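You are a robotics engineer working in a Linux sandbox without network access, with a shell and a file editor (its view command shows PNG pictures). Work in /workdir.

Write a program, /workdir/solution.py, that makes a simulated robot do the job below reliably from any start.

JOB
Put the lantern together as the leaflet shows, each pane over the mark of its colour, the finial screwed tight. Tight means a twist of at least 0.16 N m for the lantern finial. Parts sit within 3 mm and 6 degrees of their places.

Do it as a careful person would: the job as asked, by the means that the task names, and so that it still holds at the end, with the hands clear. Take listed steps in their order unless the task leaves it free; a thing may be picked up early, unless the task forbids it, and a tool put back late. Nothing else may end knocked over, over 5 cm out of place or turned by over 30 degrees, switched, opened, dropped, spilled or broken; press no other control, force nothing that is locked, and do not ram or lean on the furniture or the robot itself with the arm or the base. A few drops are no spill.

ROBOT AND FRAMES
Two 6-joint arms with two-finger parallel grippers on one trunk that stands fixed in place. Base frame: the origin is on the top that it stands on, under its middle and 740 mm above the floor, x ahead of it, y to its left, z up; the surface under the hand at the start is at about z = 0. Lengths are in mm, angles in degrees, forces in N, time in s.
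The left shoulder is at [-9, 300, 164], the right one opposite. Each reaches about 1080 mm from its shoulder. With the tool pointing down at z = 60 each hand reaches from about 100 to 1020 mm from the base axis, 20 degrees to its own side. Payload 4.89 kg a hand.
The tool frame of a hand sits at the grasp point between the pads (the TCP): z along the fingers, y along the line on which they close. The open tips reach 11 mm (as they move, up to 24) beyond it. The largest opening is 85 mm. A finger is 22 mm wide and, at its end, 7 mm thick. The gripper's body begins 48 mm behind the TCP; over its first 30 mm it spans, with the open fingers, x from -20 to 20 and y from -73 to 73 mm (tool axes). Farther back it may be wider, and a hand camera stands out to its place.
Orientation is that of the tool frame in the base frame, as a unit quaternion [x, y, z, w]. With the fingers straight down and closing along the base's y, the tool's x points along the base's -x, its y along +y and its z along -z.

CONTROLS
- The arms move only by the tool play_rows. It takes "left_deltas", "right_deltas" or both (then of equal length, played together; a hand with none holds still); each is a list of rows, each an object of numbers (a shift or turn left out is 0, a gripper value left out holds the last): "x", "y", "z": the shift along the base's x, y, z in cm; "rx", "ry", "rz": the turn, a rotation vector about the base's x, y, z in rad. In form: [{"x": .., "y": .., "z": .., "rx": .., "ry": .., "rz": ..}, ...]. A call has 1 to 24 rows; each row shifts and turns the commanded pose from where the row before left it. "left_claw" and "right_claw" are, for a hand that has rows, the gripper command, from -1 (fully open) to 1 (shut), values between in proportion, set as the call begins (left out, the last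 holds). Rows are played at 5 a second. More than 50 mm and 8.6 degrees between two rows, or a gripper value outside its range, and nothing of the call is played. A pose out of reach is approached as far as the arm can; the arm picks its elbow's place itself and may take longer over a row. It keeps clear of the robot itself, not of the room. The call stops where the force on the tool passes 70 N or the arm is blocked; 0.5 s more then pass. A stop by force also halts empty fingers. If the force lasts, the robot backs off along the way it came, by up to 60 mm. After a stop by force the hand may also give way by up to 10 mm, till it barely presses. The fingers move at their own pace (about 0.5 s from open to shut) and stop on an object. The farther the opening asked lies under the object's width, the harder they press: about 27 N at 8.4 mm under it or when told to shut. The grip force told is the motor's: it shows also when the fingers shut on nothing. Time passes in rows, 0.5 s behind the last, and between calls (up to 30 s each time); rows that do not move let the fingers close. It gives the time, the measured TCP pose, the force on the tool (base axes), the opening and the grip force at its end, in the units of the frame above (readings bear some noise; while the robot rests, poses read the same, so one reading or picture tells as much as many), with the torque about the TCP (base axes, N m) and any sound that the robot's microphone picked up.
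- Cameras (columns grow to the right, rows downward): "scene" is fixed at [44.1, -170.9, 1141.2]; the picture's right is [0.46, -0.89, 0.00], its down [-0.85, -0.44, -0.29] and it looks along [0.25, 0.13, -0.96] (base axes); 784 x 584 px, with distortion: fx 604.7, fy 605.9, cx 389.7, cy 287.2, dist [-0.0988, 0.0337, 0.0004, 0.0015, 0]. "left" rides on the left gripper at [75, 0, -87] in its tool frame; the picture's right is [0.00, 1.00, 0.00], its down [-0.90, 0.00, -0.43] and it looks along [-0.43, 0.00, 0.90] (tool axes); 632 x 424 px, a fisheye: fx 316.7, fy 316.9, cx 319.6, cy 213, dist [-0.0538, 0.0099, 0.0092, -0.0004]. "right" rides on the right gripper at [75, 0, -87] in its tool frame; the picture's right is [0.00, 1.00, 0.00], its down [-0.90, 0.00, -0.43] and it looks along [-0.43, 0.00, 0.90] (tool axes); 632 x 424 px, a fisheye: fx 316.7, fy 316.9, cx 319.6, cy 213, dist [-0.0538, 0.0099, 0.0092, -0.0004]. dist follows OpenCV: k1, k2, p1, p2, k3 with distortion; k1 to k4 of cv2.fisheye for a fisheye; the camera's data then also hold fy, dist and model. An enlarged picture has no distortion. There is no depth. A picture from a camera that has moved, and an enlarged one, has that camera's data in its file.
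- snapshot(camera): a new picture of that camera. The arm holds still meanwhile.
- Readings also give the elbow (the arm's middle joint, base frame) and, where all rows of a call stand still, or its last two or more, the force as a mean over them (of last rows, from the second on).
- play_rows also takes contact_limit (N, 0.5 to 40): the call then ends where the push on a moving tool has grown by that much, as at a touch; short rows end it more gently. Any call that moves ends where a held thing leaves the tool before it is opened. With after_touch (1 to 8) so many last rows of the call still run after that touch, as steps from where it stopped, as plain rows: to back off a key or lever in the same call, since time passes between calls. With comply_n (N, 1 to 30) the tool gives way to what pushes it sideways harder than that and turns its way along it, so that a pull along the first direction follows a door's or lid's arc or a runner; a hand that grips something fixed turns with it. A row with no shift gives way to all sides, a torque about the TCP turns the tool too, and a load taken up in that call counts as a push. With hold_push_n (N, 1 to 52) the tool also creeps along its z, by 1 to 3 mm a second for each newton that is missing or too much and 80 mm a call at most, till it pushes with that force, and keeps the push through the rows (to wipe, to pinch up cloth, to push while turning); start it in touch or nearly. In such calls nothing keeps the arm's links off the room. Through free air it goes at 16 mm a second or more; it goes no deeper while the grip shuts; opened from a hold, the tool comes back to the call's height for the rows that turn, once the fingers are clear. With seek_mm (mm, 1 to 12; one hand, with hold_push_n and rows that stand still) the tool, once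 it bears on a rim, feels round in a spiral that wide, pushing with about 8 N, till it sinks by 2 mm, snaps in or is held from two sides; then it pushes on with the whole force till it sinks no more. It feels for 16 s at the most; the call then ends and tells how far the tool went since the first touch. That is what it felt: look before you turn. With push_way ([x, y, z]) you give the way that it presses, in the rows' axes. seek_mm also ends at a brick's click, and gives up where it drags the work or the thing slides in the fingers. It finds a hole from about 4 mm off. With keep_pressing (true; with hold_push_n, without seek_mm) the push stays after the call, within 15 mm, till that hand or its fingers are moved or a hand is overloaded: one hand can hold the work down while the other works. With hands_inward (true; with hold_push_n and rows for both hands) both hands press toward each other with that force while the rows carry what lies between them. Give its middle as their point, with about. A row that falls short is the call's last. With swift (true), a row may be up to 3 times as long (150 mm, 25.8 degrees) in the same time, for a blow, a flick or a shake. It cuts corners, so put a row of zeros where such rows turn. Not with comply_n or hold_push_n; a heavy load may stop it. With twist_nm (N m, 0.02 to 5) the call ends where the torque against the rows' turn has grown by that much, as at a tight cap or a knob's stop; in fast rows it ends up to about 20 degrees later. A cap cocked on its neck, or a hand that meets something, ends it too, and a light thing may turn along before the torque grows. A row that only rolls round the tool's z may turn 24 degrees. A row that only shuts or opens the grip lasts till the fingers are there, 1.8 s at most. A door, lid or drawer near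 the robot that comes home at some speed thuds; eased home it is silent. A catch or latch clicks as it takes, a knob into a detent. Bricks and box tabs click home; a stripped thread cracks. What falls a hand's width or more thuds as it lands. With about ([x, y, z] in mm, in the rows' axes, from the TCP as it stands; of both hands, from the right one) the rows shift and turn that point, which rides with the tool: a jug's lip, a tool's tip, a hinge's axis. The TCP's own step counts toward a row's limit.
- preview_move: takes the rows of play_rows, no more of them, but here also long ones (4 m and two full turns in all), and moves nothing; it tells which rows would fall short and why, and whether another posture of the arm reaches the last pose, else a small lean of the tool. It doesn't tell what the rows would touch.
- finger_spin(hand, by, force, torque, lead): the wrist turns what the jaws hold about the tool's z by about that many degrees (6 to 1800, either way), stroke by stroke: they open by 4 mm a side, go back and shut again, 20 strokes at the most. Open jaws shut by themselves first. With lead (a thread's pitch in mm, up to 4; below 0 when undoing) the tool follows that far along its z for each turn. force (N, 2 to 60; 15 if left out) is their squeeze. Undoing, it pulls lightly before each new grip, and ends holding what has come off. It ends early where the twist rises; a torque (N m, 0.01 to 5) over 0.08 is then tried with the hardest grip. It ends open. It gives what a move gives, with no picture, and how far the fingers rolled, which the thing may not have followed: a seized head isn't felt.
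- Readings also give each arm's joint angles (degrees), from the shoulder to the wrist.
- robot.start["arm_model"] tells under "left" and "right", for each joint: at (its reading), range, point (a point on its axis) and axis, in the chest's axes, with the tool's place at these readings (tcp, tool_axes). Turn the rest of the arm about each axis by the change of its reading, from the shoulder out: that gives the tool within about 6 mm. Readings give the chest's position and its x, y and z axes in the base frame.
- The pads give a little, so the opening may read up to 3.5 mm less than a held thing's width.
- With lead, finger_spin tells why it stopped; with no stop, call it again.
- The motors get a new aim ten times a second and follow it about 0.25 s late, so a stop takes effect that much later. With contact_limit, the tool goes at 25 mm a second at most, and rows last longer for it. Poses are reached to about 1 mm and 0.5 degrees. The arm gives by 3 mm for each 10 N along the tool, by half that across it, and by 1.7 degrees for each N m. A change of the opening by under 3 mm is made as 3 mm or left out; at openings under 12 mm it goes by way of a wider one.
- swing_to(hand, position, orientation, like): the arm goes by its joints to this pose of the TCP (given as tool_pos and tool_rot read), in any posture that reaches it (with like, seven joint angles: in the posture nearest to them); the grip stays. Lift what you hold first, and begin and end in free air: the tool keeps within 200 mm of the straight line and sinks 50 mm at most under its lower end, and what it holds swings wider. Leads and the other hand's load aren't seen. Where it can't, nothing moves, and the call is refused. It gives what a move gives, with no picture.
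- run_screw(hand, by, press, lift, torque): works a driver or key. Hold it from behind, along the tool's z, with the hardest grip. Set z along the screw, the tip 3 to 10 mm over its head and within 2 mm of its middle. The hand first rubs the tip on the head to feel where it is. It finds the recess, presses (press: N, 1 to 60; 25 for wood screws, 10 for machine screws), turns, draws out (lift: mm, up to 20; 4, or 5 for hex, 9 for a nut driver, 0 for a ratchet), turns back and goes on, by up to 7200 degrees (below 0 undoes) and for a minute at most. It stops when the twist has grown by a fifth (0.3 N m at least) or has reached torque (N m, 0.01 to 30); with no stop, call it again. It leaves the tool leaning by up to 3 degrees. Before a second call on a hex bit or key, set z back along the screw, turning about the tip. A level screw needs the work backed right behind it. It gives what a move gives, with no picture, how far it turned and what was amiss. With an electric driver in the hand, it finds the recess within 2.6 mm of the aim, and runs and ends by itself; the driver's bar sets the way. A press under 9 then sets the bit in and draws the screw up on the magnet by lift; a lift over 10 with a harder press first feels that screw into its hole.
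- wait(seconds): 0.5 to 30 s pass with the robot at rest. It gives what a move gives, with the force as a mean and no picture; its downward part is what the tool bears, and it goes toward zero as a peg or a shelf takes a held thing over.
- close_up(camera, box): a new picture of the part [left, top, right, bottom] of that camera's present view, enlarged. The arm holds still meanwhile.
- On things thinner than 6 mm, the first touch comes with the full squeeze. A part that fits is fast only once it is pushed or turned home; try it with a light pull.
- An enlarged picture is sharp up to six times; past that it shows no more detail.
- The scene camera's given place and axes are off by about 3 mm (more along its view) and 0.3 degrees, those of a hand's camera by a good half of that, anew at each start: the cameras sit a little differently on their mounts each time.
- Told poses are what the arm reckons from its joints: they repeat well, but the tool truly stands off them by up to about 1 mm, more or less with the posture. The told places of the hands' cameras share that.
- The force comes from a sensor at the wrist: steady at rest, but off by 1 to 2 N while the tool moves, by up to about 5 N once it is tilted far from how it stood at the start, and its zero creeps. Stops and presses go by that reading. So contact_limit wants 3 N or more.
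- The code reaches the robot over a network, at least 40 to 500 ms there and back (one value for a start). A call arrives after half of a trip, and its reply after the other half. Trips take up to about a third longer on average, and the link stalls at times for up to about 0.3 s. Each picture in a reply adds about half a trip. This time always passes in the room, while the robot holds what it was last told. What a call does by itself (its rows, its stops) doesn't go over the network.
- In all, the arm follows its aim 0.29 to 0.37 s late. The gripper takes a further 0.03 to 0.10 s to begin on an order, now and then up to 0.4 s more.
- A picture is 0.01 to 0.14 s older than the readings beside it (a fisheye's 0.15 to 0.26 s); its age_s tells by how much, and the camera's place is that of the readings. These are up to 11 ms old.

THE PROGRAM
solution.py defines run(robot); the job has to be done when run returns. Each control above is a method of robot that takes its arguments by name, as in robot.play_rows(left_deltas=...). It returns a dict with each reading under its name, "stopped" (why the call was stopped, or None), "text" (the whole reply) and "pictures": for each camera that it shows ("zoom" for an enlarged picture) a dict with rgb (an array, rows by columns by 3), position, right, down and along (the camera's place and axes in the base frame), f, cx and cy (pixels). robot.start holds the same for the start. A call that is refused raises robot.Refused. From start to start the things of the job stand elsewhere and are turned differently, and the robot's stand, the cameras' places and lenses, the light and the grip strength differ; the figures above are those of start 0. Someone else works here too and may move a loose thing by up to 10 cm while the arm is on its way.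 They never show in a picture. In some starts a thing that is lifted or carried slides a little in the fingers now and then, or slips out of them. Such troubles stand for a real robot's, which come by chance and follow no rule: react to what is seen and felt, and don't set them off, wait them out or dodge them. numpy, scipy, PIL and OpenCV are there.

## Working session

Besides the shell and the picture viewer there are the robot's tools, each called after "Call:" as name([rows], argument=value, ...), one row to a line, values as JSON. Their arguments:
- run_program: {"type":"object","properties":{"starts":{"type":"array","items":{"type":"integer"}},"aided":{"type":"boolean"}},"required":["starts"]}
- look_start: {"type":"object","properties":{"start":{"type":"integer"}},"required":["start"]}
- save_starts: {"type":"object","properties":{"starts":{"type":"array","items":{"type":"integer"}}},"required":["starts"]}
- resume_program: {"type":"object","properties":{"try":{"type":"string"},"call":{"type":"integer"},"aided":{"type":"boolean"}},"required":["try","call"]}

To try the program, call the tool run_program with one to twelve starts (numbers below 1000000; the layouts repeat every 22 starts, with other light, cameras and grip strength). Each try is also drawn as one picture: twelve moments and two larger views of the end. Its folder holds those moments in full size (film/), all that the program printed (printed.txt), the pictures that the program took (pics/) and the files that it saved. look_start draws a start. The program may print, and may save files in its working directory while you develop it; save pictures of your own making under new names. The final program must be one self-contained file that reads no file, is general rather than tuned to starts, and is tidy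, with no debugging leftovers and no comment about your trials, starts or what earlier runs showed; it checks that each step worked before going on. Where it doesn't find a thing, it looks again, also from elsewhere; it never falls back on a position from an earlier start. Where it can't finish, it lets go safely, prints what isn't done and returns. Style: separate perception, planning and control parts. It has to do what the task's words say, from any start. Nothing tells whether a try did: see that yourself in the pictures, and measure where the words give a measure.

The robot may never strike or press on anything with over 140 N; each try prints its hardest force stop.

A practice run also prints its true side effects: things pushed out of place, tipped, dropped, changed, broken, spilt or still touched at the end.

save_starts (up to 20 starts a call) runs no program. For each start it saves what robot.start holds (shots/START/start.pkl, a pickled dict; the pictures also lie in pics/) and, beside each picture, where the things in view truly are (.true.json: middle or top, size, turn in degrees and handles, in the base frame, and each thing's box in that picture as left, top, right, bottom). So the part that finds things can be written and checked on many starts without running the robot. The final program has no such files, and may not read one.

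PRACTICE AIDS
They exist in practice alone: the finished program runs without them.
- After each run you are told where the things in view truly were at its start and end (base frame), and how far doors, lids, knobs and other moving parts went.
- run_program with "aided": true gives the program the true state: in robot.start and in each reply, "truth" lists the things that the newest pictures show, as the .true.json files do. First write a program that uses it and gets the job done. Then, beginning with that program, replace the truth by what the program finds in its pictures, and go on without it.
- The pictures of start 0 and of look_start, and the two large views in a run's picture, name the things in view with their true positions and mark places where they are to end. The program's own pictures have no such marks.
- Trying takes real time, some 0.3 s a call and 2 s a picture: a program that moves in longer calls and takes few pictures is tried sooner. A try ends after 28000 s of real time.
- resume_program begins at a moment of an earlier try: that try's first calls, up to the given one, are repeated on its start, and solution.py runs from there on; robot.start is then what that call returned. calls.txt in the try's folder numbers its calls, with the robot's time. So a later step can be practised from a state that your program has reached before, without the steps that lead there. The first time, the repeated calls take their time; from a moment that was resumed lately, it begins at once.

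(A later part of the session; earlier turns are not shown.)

```bash
cd /workdir && grep -v "slot \|slide off" runs/045_start352/log.txt | awk '/SURVEY/{f=1} f' | cut -c1-200 | head -150
```

```text
[88] SURVEY leaflet [625.0, -105.0]; frame [327.0, -90.0]; rack [354.0, 150.0]; red pane [368.0, 79.0]; blue pane [359.0, 126.0]; green pane [349.0, 173.0]; yellow pane [340.0, 220.0]; roof [186.0, 23
[88] PICK roof right at [186.0, 239.0, 65.0] tilt0 cost-5 q[68.0, 31.0, 90.0, 121.0, 90.0, 88.0] t=216
[93]   search roof [186.2, 239.3, 64.7] yaw24.3 lean0.0 s0.40 p0.94 v0.94 m0 bad pic93 err[0.2, 0.3, 3.7] T(yaw-156 tilt0)
[93]   measure roof [186.2, 239.3, 64.7] yaw24.3 lean0.0 s0.40 p0.94 v0.94 m0 bad pic93 err[0.2, 0.3, 3.7] T(yaw-156 tilt0)
[95]   search roof [186.1, 239.4, 64.7] yaw24.4 lean0.0 s0.37 p0.95 v0.94 m-34 bad pic95 err[0.1, 0.4, 3.7] T(yaw-156 tilt0)
[97]   search roof [186.4, 239.4, 64.7] yaw24.4 lean0.0 s0.40 p0.95 v0.94 m-2 bad pic97 err[0.4, 0.4, 3.7] T(yaw-156 tilt0)
[97]   measure roof [186.4, 239.4, 64.7] yaw24.4 lean0.0 s0.40 p0.95 v0.94 m-2 bad pic97 err[0.4, 0.4, 3.7] T(yaw-156 tilt0)
[99]   search roof [186.4, 239.4, 64.7] yaw24.4 lean0.0 s0.38 p0.95 v0.94 m-21 bad pic99 err[0.4, 0.4, 3.7] T(yaw-156 tilt0)
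[102]   search roof [188.0, 238.6, 64.6] yaw24.3 lean0.0 s0.43 p0.98 v0.94 m42 bad pic102 err[2.0, -0.4, 3.6] T(yaw-156 tilt0)
[102]   measure roof [188.0, 238.6, 64.6] yaw24.3 lean0.0 s0.43 p0.98 v0.94 m42 bad pic102 err[2.0, -0.4, 3.6] T(yaw-156 tilt0)
[104]   search roof [188.0, 238.6, 64.5] yaw24.3 lean0.0 s0.43 p0.97 v0.94 m41 bad pic104 err[2.0, -0.4, 3.5] T(yaw-156 tilt0)
[107]   search roof [186.8, 238.0, 64.5] yaw24.3 lean0.0 s0.42 p0.94 v0.94 m19 bad pic107 err[0.8, -1.0, 3.5] T(yaw-156 tilt0)
[107]   measure roof [186.8, 238.0, 64.5] yaw24.3 lean0.0 s0.42 p0.94 v0.94 m19 bad pic107 err[0.8, -1.0, 3.5] T(yaw-156 tilt0)
[109]   search roof [186.7, 238.1, 64.7] yaw24.4 lean0.0 s0.38 p0.94 v0.94 m-18 bad pic109 err[0.7, -0.9, 3.7] T(yaw-156 tilt0)
[112]   search roof [187.9, 238.2, 64.5] yaw24.4 lean0.0 s0.41 p1.00 v0.94 m7 bad pic112 err[1.9, -0.8, 3.5] T(yaw-156 tilt0)
[112]   measure roof [187.9, 238.2, 64.5] yaw24.4 lean0.0 s0.41 p1.00 v0.94 m7 bad pic112 err[1.9, -0.8, 3.5] T(yaw-156 tilt0)
[114]   search roof [188.7, 237.2, 65.1] yaw69.2 lean0.0 s0.39 p1.00 v0.94 m-9 bad pic114 err[2.7, -1.8, 4.1] T(yaw-156 tilt0)
[118]   search roof [188.5, 237.0, 65.0] yaw24.3 lean0.0 s0.42 p0.84 v0.89 m17 bad pic118 err[2.5, -2.0, 4.0] T(yaw-156 tilt0)
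[118]   measure roof [188.5, 237.0, 65.0] yaw24.3 lean0.0 s0.42 p0.84 v0.89 m17 bad pic118 err[2.5, -2.0, 4.0] T(yaw-156 tilt0)
[120]   search roof [191.4, 234.9, 65.5] yaw67.4 lean0.0 s0.28 p0.83 v0.89 m-111 bad pic120 err[5.4, -4.1, 4.5] T(yaw-156 tilt0)
[124]   fallen1 roof [185.2, 238.4, 60.9] yaw69.2 lean0.1 s0.89 p0.96 v0.94 m587 GOOD pic124 err[-0.8, -0.6, -0.1] T(yaw-156 tilt0)
[132]   fallen3 roof [185.5, 238.6, 60.5] yaw-110.8 lean0.1 s0.83 p0.97 v0.94 m526 GOOD pic126 err[-0.5, -0.4, -0.5] T(yaw-156 tilt0)
[132]   fallen3 roof [185.5, 238.6, 60.5] yaw-110.8 lean0.2 s0.82 p0.97 v0.94 m514 GOOD pic129 err[-0.5, -0.4, -0.5] T(yaw-156 tilt0)
[132]   fallen3 roof [185.5, 238.7, 60.5] yaw159.2 lean0.1 s0.82 p0.96 v0.94 m516 GOOD pic132 err[-0.5, -0.3, -0.5] T(yaw-156 tilt0)
[132] PICK roof right at [186.0, 239.0, 60.0] tilt0 cost-6 q[68.0, 32.0, 90.0, 122.0, 90.0, -46.0] t=384
[136]   search roof [187.5, 238.9, 60.6] yaw-65.7 lean0.1 s0.86 p0.96 v0.94 m568 GOOD pic136 err[1.5, -0.1, -0.4] T(yaw-156 tilt0)
[136]   measure roof [187.5, 238.9, 60.6] yaw-65.7 lean0.1 s0.86 p0.96 v0.94 m568 GOOD pic136 err[1.5, -0.1, -0.4] T(yaw-156 tilt0)
[136] HIGH roof by 47
[139]     feel right touched=False off[0.1, 0.0, -0.3] F[0.0, 0.1, -0.1]
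[140]   grip 0 -> 7.9
[142]   grip 0 -> 7.9
[142]   !slide Setback it slid down in the fingers
[142] PUT final=False [150.0, 160.0, 0.0] lean0 cost-7 q[68.0, 17.0, 101.0, 118.0, 90.0, -67.0]
[147]     feel right touched=False off[-0.1, 0.2, 0.9] F[0.6, -0.8, -3.1]
[150]     feel right touched=True off[0.6, -0.4, 50.2] F[-0.1, -0.5, -2.8]
[151]     feel right touched=True off[0.0, 0.0, 50.2] F[0.1, -0.6, -2.8]
[151]   sink h47.2 roof
[152]   grip 16.9 -> 17.2
[157]   fallen1 roof [148.7, 160.0, 60.7] yaw89.6 lean0.4 s0.88 p0.97 v0.95 m592 GOOD pic157 err[-1.3, 0.0, -0.3] T(yaw-135 tilt0)
[164]   fallen3 roof [149.2, 160.2, 60.4] yaw179.6 lean0.2 s0.82 p0.93 v0.94 m498 GOOD pic159 err[-0.8, 0.2, -0.6] T(yaw-135 tilt0)
[164]   fallen3 roof [149.3, 160.2, 60.3] yaw44.6 lean0.2 s0.81 p0.96 v0.94 m499 GOOD pic162 err[-0.7, 0.2, -0.7] T(yaw-135 tilt0)
[164]   fallen3 roof [149.3, 160.2, 60.4] yaw-45.4 lean0.2 s0.82 p0.95 v0.95 m502 GOOD pic164 err[-0.7, 0.2, -0.6] T(yaw-135 tilt0)
[164] PICK roof right at [149.0, 160.0, 60.0] tilt0 cost-7 q[68.0, 22.0, 105.0, 127.0, 90.0, -66.0] t=544
[167]   search roof [151.0, 159.8, 60.7] yaw-0.3 lean0.2 s0.86 p0.98 v0.94 m574 GOOD pic167 err[1.0, -0.2, -0.3] T(yaw-135 tilt0)
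[167]   measure roof [151.0, 159.8, 60.7] yaw-0.3 lean0.2 s0.86 p0.98 v0.94 m574 GOOD pic167 err[1.0, -0.2, -0.3] T(yaw-135 tilt0)
[171]     feel right touched=False off[0.3, -0.1, -0.4] F[0.1, 0.0, -0.1]
[172]   grip 0 -> 40.0
[173] PUT final=True [327.0, -90.0, 107.0] lean0 cost-11 q[32.0, -8.0, 121.0, 114.0, 90.0, -70.0]
[176]   search frame [315.3, -101.5, 58.0] yaw147.9 lean0.0 s0.00 p0.00 v0.00 m-0 bad pic176 err[-10.7, -12.5, 0.0] T(yaw148 tilt0)
[176]   measure frame [315.3, -101.5, 58.0] yaw147.9 lean0.0 s0.00 p0.00 v0.00 m-0 bad pic176 err[-10.7, -12.5, 0.0] T(yaw148 tilt0)
[178]   measure frame [327.5, -89.3, 58.0] yaw147.9 lean0.0 s0.99 p1.00 v0.68 m432 GOOD pic178 err[1.5, -0.3, 0.0] T(yaw148 tilt0)
[180]   in_hand d[0.2, -0.5, -1.0, 0.0, -0.2, 0.1] roof [327.5, -90.3, 236.7] yaw103.1 lean0.2 s0.81 p0.94 v0.79 m441 GOOD pic180 err[0.5, -0.3, -1.3] T(yaw-167 tilt0)
[182]     feel right touched=False off[1.3, 0.7, 0.6] F[0.1, -0.8, -2.1]
[184]     feel right touched=True off[-0.0, -0.0, 2.6] F[0.2, -1.0, -2.7]
[184]   sink h-0.4 roof
[185]   grip 49.0 -> 49.3
[187]   confirm d[0.3, -0.1, 0.0] roof [327.8, -89.4, 167.5] yaw102.8 lean0.1 s0.83 p0.93 v0.94 m523 GOOD pic187 err[0.8, -0.4, -0.5] T(yaw-167 tilt0)
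[187] DONE roof
[187] PICK dome right at [473.0, -248.0, 17.0] tilt0 cost-10 q[5.0, 12.0, 131.0, 143.0, 90.0, -54.0] t=622
[190]   measure dome [473.0, -247.4, 16.9] yaw-0.3 lean0.0 s1.00 p1.00 v1.00 m190 GOOD pic190 err[1.0, 0.6, -0.1] T(yaw-145 tilt0)
[190] HIGH dome by 22
[192]     feel right touched=False off[0.2, 0.1, -0.2] F[0.1, -0.3, -0.2]
[193]   STOP play_rows stopped in row 2 (right hand): the force on the tool passed its limit at 76 N (the readings are from after the stop); the commanded pose is now the measured one None
[193]   grip 0 -> 0.0
[195]   grip 0 -> 0.0
[195]   !slide Setback it slipped out of the fingers
[198]   fallen1 dome [480.5, -250.2, 15.0] yaw-7.1 lean1.4 s1.00 p1.00 v1.00 m189 GOOD pic198 err[2.5, 0.8, -2.0] T(yaw-154 tilt0)
[199]   fallen1 dome [395.6, 596.5, 20.1] yaw-20.7 lean132.4 s0.37 p0.96 v1.00 m-7 bad pic199 err[-82.4, 847.5, 3.1] T(yaw-154 tilt0)
[200]   fallen1 dome [430.7, 594.0, 21.3] yaw-157.7 lean130.2 s0.41 p0.95 v1.00 m2 bad pic200 err[-47.3, 845.0, 4.3] T(yaw-154 tilt0)
[209]   fallen3 dome [479.4, -250.8, 18.5] yaw2.2 lean0.6 s1.00 p0.98 v1.00 m187 GOOD pic202 err[1.4, 0.2, 1.5] T(yaw-154 tilt0)
[209]   fallen3 dome [479.4, -250.8, 18.4] yaw148.7 lean0.5 s1.00 p1.00 v1.00 m190 GOOD pic205 err[1.4, 0.2, 1.4] T(yaw-154 tilt0)
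[209]   fallen3 dome [479.4, -250.8, 18.5] yaw2.1 lean0.6 s1.00 p0.98 v1.00 m187 GOOD pic209 err[1.4, 0.2, 1.5] T(yaw-154 tilt0)
[209] PICK dome right at [479.0, -251.0, 18.0] tilt0 cost-10 q[4.0, 12.0, 130.0, 142.0, 90.0, -84.0] t=725
[212]   search dome [479.1, -250.9, 18.1] yaw142.5 lean0.5 s1.00 p1.00 v1.00 m191 GOOD pic212 err[1.1, 0.1, 1.1] T(yaw-154 tilt0)
[212]   measure dome [479.1, -250.9, 18.1] yaw142.5 lean0.5 s1.00 p1.00 v1.00 m191 GOOD pic212 err[1.1, 0.1, 1.1] T(yaw-154 tilt0)
[215]     feel right touched=False off[0.4, -0.0, 0.3] F[0.4, -0.5, 0.1]
[216]   grip 0 -> 50.8
[217] PUT final=True [327.0, -89.0, 182.0] lean0 cost-10 q[32.0, -9.0, 119.0, 110.0, 90.0, -55.0]
[219]   measure roof [327.9, -89.2, 167.5] yaw102.8 lean0.0 s0.87 p1.00 v0.77 m458 GOOD pic219 err[0.9, -0.2, -0.5] T(yaw-167 tilt0)
[220]   in_hand d[-0.7, 0.6, -1.9, -0.1, -0.0, 0.0] dome [328.2, -88.5, 266.9] yaw-92.1 lean0.4 s0.86 p0.96 v0.95 m138 GOOD pic220 err[1.2, 0.5, -0.1] T(yaw-148 tilt1)
[222]     feel right touched=False off[1.2, -0.2, 0.2] F[0.2, -0.1, -0.7]
[226]     feel right touched=True off[0.6, -0.0, 2.6] F[0.8, -1.0, 0.4]
[226]   sink h-0.4 dome
[227]   grip 58.0 -> 58.3
[229]   confirm d[0.4, -0.3, 0.2] dome [328.3, -89.5, 199.2] yaw-92.2 lean0.2 s0.94 p0.95 v0.87 m143 GOOD pic229 err[0.3, 0.5, 0.2] T(yaw-149 tilt0)
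[229] DONE dome
[229] PICK finial right at [392.0, -431.0, 13.0] tilt90 cost-4 q[-24.0, -3.0, 147.0, 144.0, 90.0, -65.0] t=819
[232]   search finial [392.2, -430.5, 12.0] yaw-139.4 lean90.0 s0.80 p0.99 v1.00 m92 GOOD pic232 err[1.2, 0.5, -1.0] T(yaw-137 tilt90)
[232]   measure finial [392.0, -430.7, 12.6] yaw-139.3 lean90.0 s0.75 p0.99 v1.00 m81 GOOD pic232 err[1.0, 0.3, -0.4] T(yaw-137 tilt90)
[235]     feel right touched=False off[-0.3, 0.1, 0.3] F[0.7, -0.4, -0.6]
[236]   grip 0 -> 25.5
[237] PUT final=False [170.0, 60.0, 13.0] lean90 cost-9 q[61.0, 15.0, 125.0, 141.0, 90.0, -29.0]
[240]   in_hand d[2.3, 0.9, 0.1, -0.0, -0.8, 0.0] finial [170.4, 40.0, 81.4] yaw-90.1 lean89.1 s0.91 p0.96 v0.85 m106 GOOD pic240 err[1.4, 1.0, -2.6] T(yaw167 tilt90)
[242]     feel right touched=False off[0.7, 0.4, 0.7] F[0.9, -1.1, -0.7]
[244]     feel right touched=False off[-0.1, 0.3, 0.7] F[0.2, 0.1, 2.3]
[244]   sink h-2.3 finial
[245]   grip 35.0 -> 34.8
[246] PICK finial left at [170.0, 40.0, 13.0] tilt45 cost14 q[65.0, 28.0, 107.0, 92.0, 107.0, -18.0] t=913
[250]   search finial [165.6, 39.5, 12.1] yaw-89.6 lean90.0 s0.71 p0.98 v1.00 m66 GOOD pic250 err[-0.4, -0.5, -0.9] T(yaw-179 tilt90)
[250]   measure finial [165.6, 39.5, 12.1] yaw-89.6 lean90.0 s0.71 p0.98 v1.00 m66 GOOD pic250 err[-0.4, -0.5, -0.9] T(yaw-179 tilt90)
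[253]     feel left touched=False off[-0.1, 0.0, -0.3] F[-0.8, 1.5, 0.4]
[254]   grip 0 -> 25.3
[255] PUT final=False [490.0, 220.0, 0.0] lean0 cost18 q[30.0, 27.0, 117.0, 129.0, 133.0, 111.0]
[259]   in_hand d[1.9, 0.8, -0.9, -0.3, 0.0, 0.2] finial [489.3, 222.2, 88.3] yaw75.0 lean0.6 s0.88 p0.96 v0.92 m94 GOOD pic259 err[-0.7, 2.2, -0.7] T(yaw-89 tilt1)
[261]     feel left touched=False off[0.8, -0.4, -0.3] F[-0.8, 1.8, -1.2]
[263]     feel left touched=True off[-0.2, -0.5, 2.4] F[-1.0, 2.0, -0.3]
[263]   sink h-0.6 finial
[264]   grip 35.0 -> 34.8
[265] PICK finial right at [490.0, 220.0, 20.0] tilt0 cost-9 q[46.0, 47.0, 70.0, 118.0, 90.0, 1.0] t=980
[270]   search finial [490.8, 217.4, 19.4] yaw74.8 lean0.0 s0.86 p0.83 v0.95 m106 GOOD pic270 err[0.8, 0.4, -0.6] T(yaw-89 tilt0)
[270]   measure finial [490.8, 217.4, 19.4] yaw74.8 lean0.0 s0.86 p0.83 v0.95 m106 GOOD pic270 err[0.8, 0.4, -0.6] T(yaw-89 tilt0)
[270] HIGH finial by 19
[272]     feel right touched=False off[-0.1, -0.1, 0.1] F[0.3, -0.4, -0.4]
[273]   grip 0 -> 18.0
[274] PUT final=True [328.0, -89.0, 216.0] lean0 cost-2 q[33.0, -10.0, 115.0, 105.0, 90.0, 5.0]
[276]   grip 0 -> 17.6
[276]   !try_to_go Setback it slid down in the fingers
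[276]   !_place Setback it slid down in the fingers
[276] PUT final=False [490.0, 220.0, 0.0] lean0 cost-10 q[46.0, 45.0, 69.0, 114.0, 90.0, 1.0]
[277]   STOP play_rows stopped in row 10 (right hand): the held thing left the tool; the commanded pose is now the measured one None
[278]   grip 0 -> 0.0
[278]   !try_to_go Setback it slipped out of the fingers
[278]   !_place Setback it slipped out of the fingers
[283]   fallen1 finial [480.5, 171.0, 19.4] yaw-1.1 lean0.6 s0.82 p0.82 v0.95 m91 GOOD pic283 err[-0.5, -0.0, -0.6] T(yaw-148 tilt0)
[284]   fallen1 finial [317.6, -11.2, 46.4] yaw-77.2 lean63.1 s0.57 p0.92 v0.93 m40 GOOD pic284 err[-163.4, -182.2, 26.4] T(yaw-148 tilt0)
[285]   fallen1 finial [379.9, -47.9, 23.6] yaw-159.0 lean46.5 s0.49 p0.61 v0.33 m6 bad pic285 err[-101.1, -218.9, 3.6] T(yaw-148 tilt0)
[294]   fallen3 finial [480.4, 171.0, 19.7] yaw-1.8 lean0.4 s0.85 p0.94 v0.94 m109 GOOD pic287 err[-0.6, 0.0, -0.3] T(yaw-148 tilt0)
[294]   fallen3 finial [480.4, 171.0, 19.7] yaw4.0 lean0.4 s0.86 p0.93 v0.94 m110 GOOD pic291 err[-0.6, 0.0, -0.3] T(yaw-148 tilt0)
[294]   fallen3 finial [480.4, 171.0, 19.7] yaw58.8 lean0.4 s0.86 p0.94 v0.94 m110 GOOD pic294 err[-0.6, 0.0, -0.3] T(yaw-148 tilt0)
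[294] PICK finial right at [480.0, 171.0, 20.0] tilt0 cost-10 q[44.0, 42.0, 81.0, 123.0, 90.0, 0.0] t=1101
[297]   measure finial [482.4, 170.8, 19.7] yaw58.9 lean0.4 s0.90 p1.00 v0.94 m118 GOOD pic297 err[1.4, -0.2, -0.3] T(yaw-148 tilt0)
[301]     feel right touched=False off[-0.5, 0.1, 0.8] F[0.9, 0.1, -0.3]
[302]   grip 0 -> 25.3
[303] PUT final=True [328.0, -89.0, 216.0] lean0 cost-2 q[33.0, -10.0, 115.0, 105.0, 90.0, 20.0]
[305]   measure roof [328.0, -89.9, 167.5] yaw102.9 lean0.0 s0.94 p1.00 v0.66 m446 GOOD pic305 err[1.0, 0.1, -0.5] T(yaw-167 tilt0)
[306]   in_hand d[-1.3, 0.1, -1.0, 0.1, 1.7, -0.0] finial [329.3, -89.1, 304.2] yaw-167.3 lean1.6 s0.74 p0.87 v0.77 m69 GOOD pic306 err[1.3, -0.1, -0.8] T(yaw-180 tilt0)
[308]     feel right touched=False off[1.3, 0.1, 0.2] F[0.6, -0.3, -0.4]
[310]     feel right touched=True off[0.2, 0.6, 2.0] F[0.2, -0.4, -0.4]
[310]   sink h-1.0 finial
[311]   spin False z247.4 rolled 900.0 T[0.07, 0.1, 0.0] None
[312]   spin False z245.4 rolled 900.0 T[0.09, 0.13, 0.01] None
[313]   STOP finger_spin the twist at the wrist rose to the torque asked for None
[313]   spin True z244.4 rolled 368.0 T[0.04, 0.16, 0.01] the twist at the wrist rose to the torque asked for
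[314]   grip 35.0 -> 34.8
[316]   confirm d[-0.7, 0.4, -0.2] finial [327.3, -89.5, 235.3] yaw-167.1 lean1.0 s0.89 p0.91 v0.94 m122 GOOD pic316 err[1.3, 0.5, 0.3] T(yaw164 tilt0)
[316] DONE finial
[318] END t=1500
```

```bash
cd /workdir && for s in 354 355 356 357 358; do echo == $s; grep -E "HIGH|STOP|NO WAY|sink|grip 0|Setback|PICK|PUT" runs/045_start$s/log.txt | cut -c1-150 | grep -v "^\S* *!\(_take\|_place\)"; done | head -190
```

```text
== 354
[55] PICK roof right at [186.0, 151.0, 62.0] tilt0 cost-7 q[64.0, 22.0, 106.0, 127.0, 90.0, 19.0] t=138
[59] HIGH roof by 39
[63]   grip 0 -> 8.0
[65]   grip 0 -> 8.0
[65]   !slide Setback it slid down in the fingers
[65] PUT final=False [170.0, 40.0, 0.0] lean0 cost-10 q[60.0, 2.0, 119.0, 121.0, 90.0, 15.0]
[73]   sink h39.6 roof
[87] PICK roof right at [169.0, 41.0, 61.0] tilt0 cost-9 q[60.0, 9.0, 123.0, 132.0, 90.0, 15.0] t=281
[95]   grip 0 -> 40.0
[96] PUT final=True [286.0, -203.0, 107.0] lean0 cost-13 q[19.0, -27.0, 134.0, 107.0, 90.0, 28.0]
[106]   sink h-0.4 roof
[109] PICK dome right at [385.0, -743.0, 17.0] tilt0 cost-9 q[-62.0, 13.0, 129.0, 142.0, 90.0, -2.0] t=369
[111] HIGH dome by 22
[114]   grip 0 -> 0.0
[115]   STOP play_rows stopped in row 4 (right hand): the held thing left the tool; the commanded pose is now the measured one None
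[116]   grip 0 -> 0.0
[116]   !slide Setback it slipped out of the fingers
[129] PICK dome right at [387.0, -746.0, 18.0] tilt0 cost-10 q[-61.0, 14.0, 128.0, 142.0, 91.0, 85.0] t=475
[135]   grip 0 -> 50.4
[136] PUT final=True [286.0, -203.0, 182.0] lean0 cost-8 q[19.0, -28.0, 131.0, 103.0, 90.0, 12.0]
[146]   sink h1.1 dome
[149] PICK finial right at [371.0, -598.0, 13.0] tilt90 cost-5 q[-51.0, 1.0, 143.0, 144.0, 90.0, 102.0] t=570
[156]   grip 0 -> 25.6
[157] PUT final=False [160.0, 43.0, 13.0] lean90 cost-8 q[61.0, 16.0, 124.0, 140.0, 90.0, 1.0]
[165]   sink h-1.5 finial
[167] PICK finial right at [170.0, 60.0, 13.0] tilt40 cost16 q[61.0, 41.0, 84.0, 75.0, 89.0, 1.0] t=655
[173]   grip 0 -> 25.2
[174] PUT final=False [170.0, 60.0, 0.0] lean0 cost18 q[78.0, 30.0, 104.0, 110.0, 123.0, 130.0]
[180]   sink h-1.5 finial
[182] PICK finial right at [170.0, 60.0, 20.0] tilt0 cost-9 q[61.0, 17.0, 123.0, 140.0, 90.0, 91.0] t=702
[184] HIGH finial by 19
[187]   grip 0 -> 17.2
[188]   STOP play_rows stopped in row 4 (right hand): the held thing left the tool; the commanded pose is now the measured one None
[189]   grip 0 -> 0.0
[189]   !slide Setback it slipped out of the fingers
[205] PICK finial right at [167.0, 63.0, 20.0] tilt0 cost-9 q[62.0, 17.0, 123.0, 139.0, 90.0, 73.0] t=814
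[213]   grip 0 -> 25.6
[214] PUT final=True [287.0, -203.0, 216.0] lean0 cost-1 q[18.0, -29.0, 127.0, 98.0, 90.0, 42.0]
[221]   sink h-0.9 finial
[224]   STOP finger_spin the twist at the wrist rose to the torque asked for None
== 355
[58] PICK roof left at [360.0, 455.0, 60.0] tilt0 cost-6 q[-33.0, -18.0, 147.0, 129.0, 90.0, 39.0] t=156
[60] HIGH roof by 48
[64]   grip 0 -> 8.1
[66]   grip 0 -> 8.1
[66]   !slide Setback it slid down in the fingers
[66] PUT final=False [530.0, 400.0, 0.0] lean0 cost-11 q[-14.0, 2.0, 119.0, 121.0, 90.0, 31.0]
[75]   sink h48.3 roof
[88] PICK roof left at [531.0, 400.0, 61.0] tilt0 cost-11 q[-14.0, 8.0, 124.0, 133.0, 90.0, -59.0] t=296
[95]   grip 0 -> 40.0
[96] PUT final=True [404.0, 8.0, 107.0] lean0 cost-11 q[36.0, 8.0, 105.0, 114.0, 90.0, -50.0]
[107]   sink h-0.0 roof
[110] PICK dome right at [322.0, -124.0, 17.0] tilt0 cost-9 q[29.0, 6.0, 138.0, 145.0, 90.0, 14.0] t=389
[112] HIGH dome by 20
[117]   grip 0 -> 25.5
[118]   STOP play_rows stopped in row 3 (right hand): the held thing left the tool; the commanded pose is now the measured one None
[119]   grip 0 -> 0.0
[119]   !slide Setback it slipped out of the fingers
[134] PICK dome right at [322.0, -123.0, 18.0] tilt0 cost-8 q[29.0, 6.0, 138.0, 144.0, 91.0, 96.0] t=523
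[141]   grip 0 -> 50.0
[142] PUT final=True [405.0, 6.0, 182.0] lean0 cost-10 q[37.0, 9.0, 102.0, 110.0, 90.0, 62.0]
[152]   sink h0.5 dome
[155] PICK finial right at [495.0, -371.0, 13.0] tilt90 cost-10 q[-11.0, 10.0, 132.0, 143.0, 90.0, 50.0] t=614
[162]   grip 0 -> 25.5
[163] PUT final=False [413.0, -190.0, 13.0] lean90 cost-10 q[14.0, 9.0, 134.0, 143.0, 90.0, 44.0]
[171]   sink h-2.4 finial
[173] PICK finial right at [430.0, -200.0, 13.0] tilt40 cost17 q[-1.0, 28.0, 109.0, 91.0, 68.0, 20.0] t=701
[179]   grip 0 -> 25.2
[180] PUT final=False [430.0, -180.0, 0.0] lean0 cost18 q[-8.0, 13.0, 135.0, 130.0, 54.0, -119.0]
[187]   sink h-1.1 finial
[189] PICK finial right at [430.0, -180.0, 20.0] tilt0 cost-10 q[15.0, 11.0, 132.0, 143.0, 90.0, -75.0] t=754
[192] HIGH finial by 21
[195]   grip 0 -> 14.1
[196]   STOP play_rows stopped in row 4 (right hand): the held thing left the tool; the commanded pose is now the measured one None
[197]   grip 0 -> 0.0
[197]   !slide Setback it slipped out of the fingers
[210] PICK finial right at [431.0, -183.0, 19.0] tilt0 cost-10 q[15.0, 11.0, 132.0, 143.0, 90.0, 33.0] t=865
[216]   grip 0 -> 25.5
[217] PUT final=True [404.0, 7.0, 215.0] lean0 cost-2 q[37.0, 7.0, 98.0, 105.0, 90.0, 32.0]
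[224]   sink h-0.9 finial
[227]   STOP finger_spin the twist at the wrist rose to the torque asked for None
== 356
[1]   NO WAY right [-62.0, nan, nan, nan, 90.0, -62.0] from [-62.0, 52.0, 28.0, 80.0, 90.0, -62.0] other [20.0, 11.0, 74.0, 85.0, 90.0, 20.0]
[47] PICK roof right at [355.0, 334.0, 61.0] tilt0 cost-5 q[59.0, 50.0, 58.0, 107.0, 90.0, 62.0] t=136
[51] HIGH roof by 50
[55]   grip 0 -> 8.2
[57]   grip 0 -> 8.2
[57]   !slide Setback it slid down in the fingers
[57] PUT final=False [310.0, 360.0, 0.0] lean0 cost-1 q[63.0, 49.0, 49.0, 98.0, 90.0, 63.0]
[65]   sink h50.7 roof
[78] PICK roof right at [312.0, 360.0, 61.0] tilt0 cost-4 q[63.0, 51.0, 55.0, 106.0, 90.0, 17.0] t=277
[86]   grip 0 -> 40.2
[87] PUT final=True [304.0, -139.0, 107.0] lean0 cost-11 q[28.0, -16.0, 128.0, 111.0, 90.0, 15.0]
[97]   sink h-0.4 roof
[100] PICK dome right at [470.0, -644.0, 17.0] tilt0 cost-10 q[-45.0, 14.0, 127.0, 142.0, 90.0, 4.0] t=373
[103] HIGH dome by 21
[106]   grip 0 -> 0.0
[107]   STOP play_rows stopped in row 4 (right hand): the held thing left the tool; the commanded pose is now the measured one None
[108]   grip 0 -> 0.0
[108]   !slide Setback it slipped out of the fingers
[123] PICK dome right at [473.0, -645.0, 18.0] tilt0 cost-10 q[-45.0, 15.0, 126.0, 141.0, 91.0, 88.0] t=493
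[129]   grip 0 -> 50.3
[130] PUT final=True [304.0, -139.0, 182.0] lean0 cost-9 q[28.0, -17.0, 125.0, 108.0, 90.0, 15.0]
[140]   sink h-0.1 dome
[143] PICK finial right at [257.0, -633.0, 13.0] tilt50 cost20 q[-48.0, 10.0, 135.0, 119.0, 121.0, 134.0] t=581
[150]   grip 0 -> 26.1
[151] PUT final=False [510.0, -400.0, 0.0] lean0 cost17 q[-25.0, 33.0, 99.0, 84.0, 74.0, 14.0]
[158]   sink h-0.3 finial
[160] PICK finial right at [510.0, -400.0, 20.0] tilt0 cost-10 q[-15.0, 12.0, 130.0, 142.0, 90.0, -30.0] t=640
[162] HIGH finial by 18
[165]   grip 0 -> 17.9
[166]   STOP play_rows stopped in row 4 (right hand): the held thing left the tool; the commanded pose is now the measured one None
[167]   grip 0 -> 0.0
[167]   !slide Setback it slipped out of the fingers
[180] PICK finial right at [510.0, -399.0, 20.0] tilt0 cost-10 q[-15.0, 12.0, 130.0, 143.0, 90.0, 62.0] t=742
[186]   grip 0 -> 25.7
[187] PUT final=True [303.0, -139.0, 216.0] lean0 cost-2 q[28.0, -19.0, 121.0, 102.0, 90.0, 31.0]
[195]   sink h-1.0 finial
[198]   STOP finger_spin the twist at the wrist rose to the torque asked for None
== 357
[65] PICK roof left at [363.0, 529.0, 61.0] tilt30 cost10 q[-22.0, -2.0, 139.0, 129.0, 119.0, -73.0] t=157
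[67] HIGH roof by 39
[71]   grip 0 -> 8.0
[73]   grip 0 -> 8.0
[73]   !slide Setback it slid down in the fingers
[73] PUT final=False [450.0, 560.0, 0.0] lean0 cost7 q[-19.0, 9.0, 116.0, 110.0, 117.0, -60.0]
[81]   sink h48.5 roof
[95] PICK roof left at [472.0, 538.0, 61.0] tilt15 cost4 q[-25.0, 7.0, 125.0, 128.0, 105.0, -70.0] t=295
[102]   grip 0 -> 40.1
[103]   STOP play_rows stopped in row 5 (left hand): the held thing left the tool; the commanded pose is now the measured one None
[104]   grip 0 -> 8.0
[104]   !slide Setback it slid down in the fingers
[104] PUT final=False [450.0, 560.0, 0.0] lean0 cost5 q[-27.0, 0.0, 121.0, 117.0, 104.0, -72.0]
[112]   sink h45.6 roof
[126] PICK roof left at [462.0, 549.0, 61.0] tilt15 cost6 q[-27.0, 7.0, 126.0, 129.0, 105.0, -72.0] t=438
[133]   grip 0 -> 40.1
[134] PUT final=True [288.0, 86.0, 107.0] lean0 cost-2 q[38.0, -1.0, 113.0, 97.0, 93.0, -11.0]
[144]   sink h1.0 roof
[147] PICK dome left at [301.0, -390.0, 17.0] tilt0 cost-3 q[64.0, 58.0, 50.0, 108.0, 90.0, 4.0] t=521
[150] HIGH dome by 22
[154]   grip 0 -> 0.0
[155]   STOP play_rows stopped in row 4 (left hand): the held thing left the tool; the commanded pose is now the measured one None
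[156]   grip 0 -> 0.0
[156]   !slide Setback it slipped out of the fingers
[171] PICK dome left at [296.0, -393.0, 18.0] tilt0 cost-3 q[65.0, 59.0, 48.0, 106.0, 90.0, -3.0] t=622
[179]   grip 0 -> 48.8
[180] PUT final=True [288.0, 86.0, 182.0] lean0 cost-10 q[36.0, -12.0, 121.0, 110.0, 90.0, 32.0]
[189]   sink h0.9 dome
[192] PICK finial right at [115.0, -183.0, 13.0] tilt40 cost20 q[51.0, 15.0, 128.0, 94.0, 97.0, -6.0] t=709
[200]   grip 0 -> 26.0
[201] PUT final=False [450.0, -180.0, 0.0] lean0 cost16 q[33.0, 27.0, 110.0, 113.0, 123.0, 130.0]
[210]   sink h-1.2 finial
[212] PICK finial left at [450.0, -180.0, 20.0] tilt0 cost-10 q[46.0, 41.0, 83.0, 124.0, 90.0, 1.0] t=768
[217] HIGH finial by 18
[221]   grip 0 -> 18.1
[222]   STOP play_rows stopped in row 4 (left hand): the held thing left the tool; the commanded pose is now the measured one None
[223]   grip 0 -> 0.0
[223]   !slide Setback it slipped out of the fingers
[238] PICK finial left at [451.0, -175.0, 20.0] tilt0 cost-9 q[46.0, 40.0, 84.0, 125.0, 90.0, 3.0] t=876
[247]   grip 0 -> 26.0
[248]   STOP play_rows stopped in row 11 (left hand): the held thing left the tool; the commanded pose is now the measured one None
[249]   grip 0 -> 0.0
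[249]   !slide Setback it slipped out of the fingers
[263] PICK finial left at [454.0, -220.0, 10.0] tilt120 cost-7 q[47.0, 47.0, 70.0, 113.0, 88.0, 29.0] t=1007
[271]   grip 0 -> 25.3
[272] PUT final=False [450.0, -200.0, 13.0] lean90 cost9 q[53.0, 57.0, 49.0, 82.0, 108.0, -33.0]
[279]   sink h-2.4 finial
[281] PICK finial right at [450.0, -180.0, 13.0] tilt50 cost15 q[32.0, 26.0, 111.0, 114.0, 123.0, 129.0] t=1095
[290]   grip 0 -> 25.3
[291]   STOP play_rows stopped in row 6 (right hand): the held thing left the tool; the commanded pose is now the measured one None
[292]   grip 0 -> 0.0
[292]   !slide Setback it slipped out of the fingers
[305] PICK finial right at [437.0, -158.0, 10.0] tilt90 cost4 q[26.0, 23.0, 112.0, 114.0, 105.0, -34.0] t=1203
[313]   grip 0 -> 24.9
[314] PUT final=False [450.0, -200.0, 13.0] lean90 cost-10 q[14.0, 13.0, 129.0, 142.0, 90.0, -76.0]
[322]   sink h-2.1 finial
[324] PICK finial right at [450.0, -180.0, 13.0] tilt50 cost17 q[32.0, 26.0, 111.0, 114.0, 123.0, 129.0] t=1325
[333]   grip 0 -> 25.3
[334] PUT final=False [450.0, -180.0, 0.0] lean0 cost17 q[15.0, 39.0, 89.0, 77.0, 90.0, -0.0]
[341]   sink h-0.3 finial
[343] PICK finial left at [450.0, -180.0, 20.0] tilt0 cost-9 q[46.0, 41.0, 83.0, 124.0, 90.0, 1.0] t=1404
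[351]   grip 0 -> 25.3
[352] PUT final=True [288.0, 86.0, 216.0] lean0 cost-2 q[36.0, -13.0, 117.0, 104.0, 90.0, -13.0]
[359]   sink h-0.9 finial
[362]   STOP finger_spin the twist at the wrist rose to the torque asked for None
== 358
[50] PICK roof left at [305.0, 672.0, 62.0] tilt0 cost-7 q[-68.0, -9.0, 141.0, 132.0, 90.0, 70.0] t=149
[52] HIGH roof by 36
[56]   grip 0 -> 8.1
```

```bash
cd /workdir && grep SURVEY runs/045_start355/log.txt; awk '/SURVEY/{exit} {print}' runs/045_start355/log.txt | cut -c1-190 | tail -48; echo; awk '/SURVEY/{exit} {print}' runs/045_start352/log.txt | grep -E "roof|calib|NO WAY|frame" | cut -c1-190
```

```text
[58] SURVEY leaflet [650.0, -34.0]; roof [360.0, 455.0]; frame [404.0, 8.0]; rack [243.0, 132.0]; red pane [253.0, 61.0]; blue pane [246.0, 108.0]; green pane [240.0, 156.0]; yellow pane [233.0, 204.0]; rack [147.0, -199.0]; blue pane [157.0, -221.0]; red pane [138.0, -177.0]; yellow pane [120.0, -132.0]; green pane [175.0, -265.0]; dome [322.0, -124.0]; candle [369.0, -302.0]; finial [495.0, -371.0]; cup [361.0, -425.0]
[8]   search frame [406.1, 7.1, 55.9] yaw4.4 lean0.0 s0.98 p1.00 v0.80 m459 GOOD pic8 err[2.1, 0.1, -2.1] T(yaw4 tilt0)
[9]   search rack [238.2, 179.2, 14.4] yaw8.0 lean0.0 s0.47 p0.60 v1.00 m76 bad pic9
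[10]   search rack [244.8, 133.1, 11.5] yaw8.0 lean0.0 s0.69 p0.71 v1.00 m346 GOOD pic10
[11]   search rack [531.1, -347.2, 13.2] yaw84.6 lean0.0 s0.06 p0.08 v1.00 m-100 bad pic11
[12]   search rack [439.8, -329.0, 13.4] yaw83.8 lean0.0 s0.18 p0.12 v1.00 m-92 bad pic12
[13]   search rack [366.7, -362.1, 14.2] yaw12.2 lean0.0 s0.10 p0.02 v1.00 m-80 bad pic13
[18]   search rack [156.7, -195.2, 14.7] yaw23.8 lean0.0 s0.45 p0.68 v1.00 m46 bad pic18 err[8.7, 4.8, 0.7] T(yaw-67 tilt0)
[19]   search rack [147.0, -201.0, 8.7] yaw22.6 lean0.0 s0.77 p0.98 v1.00 m460 GOOD pic19 err[-1.0, -1.0, -5.3] T(yaw-67 tilt0)
[21]   measure frame [404.9, 6.6, 56.1] yaw4.5 lean0.0 s0.96 p1.00 v0.99 m554 GOOD pic21 err[0.9, -0.4, -1.9] T(yaw4 tilt0)
[25]   measure frame [404.5, 5.4, 56.3] yaw4.5 lean0.0 s0.96 p1.00 v0.97 m463 GOOD pic25 err[0.5, -1.6, -1.7] T(yaw4 tilt0)
[28]   measure frame [405.3, 5.6, 56.5] yaw4.5 lean0.0 s0.96 p1.00 v0.98 m549 GOOD pic28 err[1.3, -1.4, -1.5] T(yaw4 tilt0)
[28] calibration [-0.47, -0.05, -0.12, -0.05, -0.03, 0.01] [404.7, 6.0, -0.0]
[31]   search frame [405.8, 6.3, 54.2] yaw4.3 lean0.0 s0.98 p1.00 v0.98 m566 GOOD pic31 err[1.8, -0.7, -3.8] T(yaw4 tilt0)
[31]   measure frame [405.8, 6.3, 54.2] yaw4.3 lean0.0 s0.98 p1.00 v0.98 m566 GOOD pic31 err[1.8, -0.7, -3.8] T(yaw4 tilt0)
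[35]   search frame [401.7, 9.0, 54.0] yaw-175.7 lean0.0 s0.97 p0.83 v0.98 m481 GOOD pic35 err[-2.3, 2.0, -4.0] T(yaw4 tilt0)
[35]   measure frame [401.7, 9.0, 54.0] yaw-175.7 lean0.0 s0.97 p0.83 v0.98 m481 GOOD pic35 err[-2.3, 2.0, -4.0] T(yaw4 tilt0)
[39]   search frame [402.3, 5.4, 54.1] yaw-175.7 lean0.0 s1.00 p1.00 v0.99 m585 GOOD pic39 err[-1.7, -1.6, -3.9] T(yaw4 tilt0)
[39]   measure frame [402.3, 5.4, 54.1] yaw-175.7 lean0.0 s1.00 p1.00 v0.99 m585 GOOD pic39 err[-1.7, -1.6, -3.9] T(yaw4 tilt0)
[39] calibration [1.2, -0.35, -4.13, -0.01, 0.04, -0.02] [403.7, 7.6, -0.3]
[41]   measure rack [243.1, 131.9, 11.7] yaw8.1 lean0.0 s0.86 p1.00 v0.73 m444 GOOD pic41 err[0.1, -1.1, -2.3] T(yaw-82 tilt0)
[41]     slot red pane [253.3, 60.1, 55.2] yaw8.2 lean0.5 s0.80 p0.99 v0.79 m145 GOOD pic41 err[0.3, -1.9, -2.8] T(yaw8 tilt0)
[41]     slot blue pane [246.7, 107.9, 55.2] yaw8.1 lean0.3 s0.80 p0.78 v0.78 m21 GOOD pic41 err[-0.3, -1.1, -2.8] T(yaw8 tilt0)
[41]     slot green pane [239.6, 155.6, 55.1] yaw8.4 lean0.1 s0.84 p0.76 v0.77 m21 GOOD pic41 err[-0.4, -1.4, -2.9] T(yaw8 tilt0)
[41]     slot yellow pane [232.9, 203.5, 55.2] yaw7.6 lean0.0 s0.84 p0.94 v0.77 m20 GOOD pic41 err[-0.1, -0.5, -2.8] T(yaw8 tilt0)
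[44]   search rack [243.0, 132.2, 12.5] yaw8.0 lean0.0 s0.86 p1.00 v0.74 m452 GOOD pic44 err[-0.0, -0.8, -1.5] T(yaw-82 tilt0)
[44]   measure rack [243.0, 132.2, 12.5] yaw8.0 lean0.0 s0.86 p1.00 v0.74 m452 GOOD pic44 err[-0.0, -0.8, -1.5] T(yaw-82 tilt0)
[44]     slot red pane [253.7, 60.9, 55.8] yaw7.9 lean0.1 s0.82 p0.98 v0.77 m113 GOOD pic44 err[0.7, -1.1, -2.2] T(yaw8 tilt0)
[44]     slot blue pane [247.1, 108.5, 55.8] yaw8.2 lean0.2 s0.86 p0.78 v0.78 m22 GOOD pic44 err[0.1, -0.5, -2.2] T(yaw8 tilt0)
[44]     slot green pane [240.0, 156.2, 55.9] yaw8.0 lean0.2 s0.81 p0.71 v0.79 m22 GOOD pic44 err[0.0, -0.8, -2.1] T(yaw8 tilt0)
[44]     slot yellow pane [233.4, 203.9, 55.8] yaw8.2 lean0.3 s0.80 p0.88 v0.79 m24 GOOD pic44 err[0.4, -0.1, -2.2] T(yaw8 tilt0)
[46]   search rack [145.9, -199.3, 9.2] yaw22.7 lean0.0 s0.59 p0.93 v0.69 m160 GOOD pic46 err[-2.1, 0.7, -4.8] T(yaw-67 tilt0)
[46]   measure rack [145.9, -199.3, 9.2] yaw22.7 lean0.0 s0.59 p0.93 v0.69 m160 GOOD pic46 err[-2.1, 0.7, -4.8] T(yaw-67 tilt0)
[46]     slot green pane [174.5, -265.6, 52.7] yaw22.9 lean0.2 s0.52 p0.83 v0.79 m7 GOOD pic46 err[-0.5, 0.4, -5.3] T(yaw23 tilt0)
[46]     slot blue pane [155.7, -222.2, 52.8] yaw22.6 lean0.9 s0.82 p0.77 v0.78 m22 GOOD pic46 err[-1.3, -0.2, -5.2] T(yaw23 tilt0)
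[46]     slot red pane [136.4, -177.9, 52.8] yaw22.8 lean0.2 s0.91 p0.94 v0.77 m138 GOOD pic46 err[-1.6, 0.1, -5.2] T(yaw23 tilt0)
[46]     slot yellow pane [117.6, -133.0, 52.9] yaw22.5 lean0.2 s0.96 p0.94 v0.78 m28 GOOD pic46 err[-2.4, -0.0, -5.1] T(yaw23 tilt0)
[49]   search rack [147.3, -198.9, 10.3] yaw22.6 lean0.0 s0.65 p0.90 v0.80 m239 GOOD pic49 err[-0.7, 1.1, -3.7] T(yaw-67 tilt0)
[49]   measure rack [147.3, -198.9, 10.3] yaw22.6 lean0.0 s0.65 p0.90 v0.80 m239 GOOD pic49 err[-0.7, 1.1, -3.7] T(yaw-67 tilt0)
[49]     slot green pane [175.7, -265.6, 53.8] yaw22.5 lean0.3 s0.87 p0.94 v0.78 m23 GOOD pic49 err[0.7, 0.4, -4.2] T(yaw23 tilt0)
[49]     slot blue pane [157.2, -220.8, 53.8] yaw22.7 lean0.1 s0.91 p0.94 v0.77 m24 GOOD pic49 err[0.2, 1.2, -4.2] T(yaw23 tilt0)
[49]     slot red pane [138.2, -176.2, 53.8] yaw22.6 lean0.3 s0.89 p0.68 v0.79 m114 GOOD pic49 err[0.2, 1.8, -4.2] T(yaw23 tilt0)
[49]     slot yellow pane [119.4, -131.8, 53.9] yaw22.4 lean0.8 s0.78 p0.83 v0.79 m23 GOOD pic49 err[-0.6, 1.2, -4.1] T(yaw23 tilt0)
[51]   measure roof [359.8, 455.4, 60.2] yaw26.9 lean0.0 s0.87 p1.00 v0.94 m575 GOOD pic51 err[0.8, -0.6, -0.8] T(yaw-108 tilt0)
[54]   search dome [322.2, -123.5, 17.0] yaw0.1 lean0.0 s0.89 p1.00 v1.00 m148 GOOD pic54 err[-0.8, 1.5, -0.0] T(yaw-3 tilt0)
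[55]   search candle [368.6, -302.3, 35.3] yaw3.1 lean0.0 s0.96 p1.00 v1.00 m146 GOOD pic55 err[-0.4, 0.7, -0.7] T(yaw153 tilt0)
[56]   search finial [495.5, -370.7, 12.8] yaw-60.4 lean90.0 s0.68 p0.94 v0.99 m67 GOOD pic56 err[-0.5, 1.3, -0.2] T(yaw-56 tilt90)
[57]   search cup [548.2, -223.8, 15.0] yaw0.1 lean0.0 s0.17 p1.00 v0.94 m-73 bad pic57 err[186.2, 202.2, 0.0] T(yaw-70 tilt0)
[58]   search cup [360.6, -424.5, 14.8] yaw-3.4 lean0.0 s0.94 p1.00 v1.00 m188 GOOD pic58 err[-1.4, 1.5, -0.2] T(yaw-70 tilt0)

[7]   search roof [323.1, -81.7, 58.0] yaw12.2 lean0.0 s0.25 p0.73 v0.95 m-153 bad pic7 err[137.1, -320.7, -3.0] T(yaw-156 tilt0)
[8]   search frame [323.6, -89.1, 61.4] yaw147.8 lean0.0 s0.96 p1.00 v0.78 m454 GOOD pic8 err[-2.4, -0.1, 3.4] T(yaw148 tilt0)
[17]   search roof [186.3, 238.8, 65.4] yaw24.2 lean0.0 s0.86 p0.98 v0.94 m548 GOOD pic17 err[0.3, -0.2, 4.4] T(yaw-156 tilt0)
[20]   measure frame [324.9, -89.4, 61.4] yaw147.7 lean0.0 s0.99 p1.00 v0.98 m571 GOOD pic20 err[-1.1, -0.4, 3.4] T(yaw148 tilt0)
[24]   measure frame [325.9, -89.9, 61.5] yaw147.7 lean0.0 s0.96 p1.00 v1.00 m488 GOOD pic24 err[-0.1, -0.9, 3.5] T(yaw148 tilt0)
[27]   measure frame [325.7, -88.9, 61.5] yaw147.7 lean0.0 s0.98 p1.00 v0.98 m563 GOOD pic27 err[-0.3, 0.1, 3.5] T(yaw148 tilt0)
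[27] calibration [-0.18, -1.2, 3.27, -0.06, -0.02, 0.01] [325.4, -89.6, 0.2]
[30]   measure frame [325.9, -90.3, 58.1] yaw147.9 lean0.0 s0.98 p1.00 v0.97 m563 GOOD pic30 err[-0.1, -1.3, 0.1] T(yaw148 tilt0)
[33]   measure frame [328.1, -88.2, 58.1] yaw147.9 lean0.0 s0.97 p1.00 v0.99 m552 GOOD pic33 err[2.1, 0.8, 0.1] T(yaw148 tilt0)
[37]   measure frame [328.0, -90.9, 58.1] yaw147.9 lean0.0 s0.99 p1.00 v0.97 m567 GOOD pic37 err[2.0, -1.9, 0.1] T(yaw148 tilt0)
[37] calibration [-0.13, 0.81, 0.48, -0.12, 0.02, 0.01] [327.3, -89.5, 0.0]
[49]   search roof [185.6, 238.0, 64.5] yaw24.2 lean0.0 s0.41 p1.00 v0.94 m17 bad pic49 err[-0.4, -1.0, 3.5] T(yaw-156 tilt0)
[49]   measure roof [185.6, 238.0, 64.5] yaw24.2 lean0.0 s0.41 p1.00 v0.94 m17 bad pic49 err[-0.4, -1.0, 3.5] T(yaw-156 tilt0)
[51]   search roof [186.3, 237.1, 65.1] yaw68.6 lean0.0 s0.44 p1.00 v0.94 m56 bad pic51 err[0.3, -1.9, 4.1] T(yaw-156 tilt0)
[54]   search roof [184.8, 239.7, 64.7] yaw24.0 lean0.0 s0.35 p0.95 v0.94 m-57 bad pic54 err[-1.2, 0.7, 3.7] T(yaw-156 tilt0)
[54]   measure roof [184.8, 239.7, 64.7] yaw24.0 lean0.0 s0.35 p0.95 v0.94 m-57 bad pic54 err[-1.2, 0.7, 3.7] T(yaw-156 tilt0)
[56]   search roof [185.0, 239.8, 64.7] yaw24.1 lean0.0 s0.35 p0.94 v0.94 m-61 bad pic56 err[-1.0, 0.8, 3.7] T(yaw-156 tilt0)
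[58]   search roof [186.1, 239.4, 64.6] yaw24.2 lean0.0 s0.37 p0.94 v0.94 m-30 bad pic58 err[0.1, 0.4, 3.6] T(yaw-156 tilt0)
[58]   measure roof [186.1, 239.4, 64.6] yaw24.2 lean0.0 s0.37 p0.94 v0.94 m-30 bad pic58 err[0.1, 0.4, 3.6] T(yaw-156 tilt0)
[60]   search roof [186.3, 239.2, 64.7] yaw24.3 lean0.0 s0.35 p0.96 v0.94 m-65 bad pic60 err[0.3, 0.2, 3.7] T(yaw-156 tilt0)
[63]   search roof [185.6, 230.3, 65.4] yaw69.1 lean0.0 s0.45 p0.92 v0.87 m54 bad pic63 err[-0.4, -8.7, 4.4] T(yaw-156 tilt0)
[63]   measure roof [185.6, 230.3, 65.4] yaw69.1 lean0.0 s0.45 p0.92 v0.87 m54 bad pic63 err[-0.4, -8.7, 4.4] T(yaw-156 tilt0)
[65]   search roof [185.6, 230.4, 65.4] yaw69.1 lean0.0 s0.46 p0.92 v0.87 m59 bad pic65 err[-0.4, -8.6, 4.4] T(yaw-156 tilt0)
```

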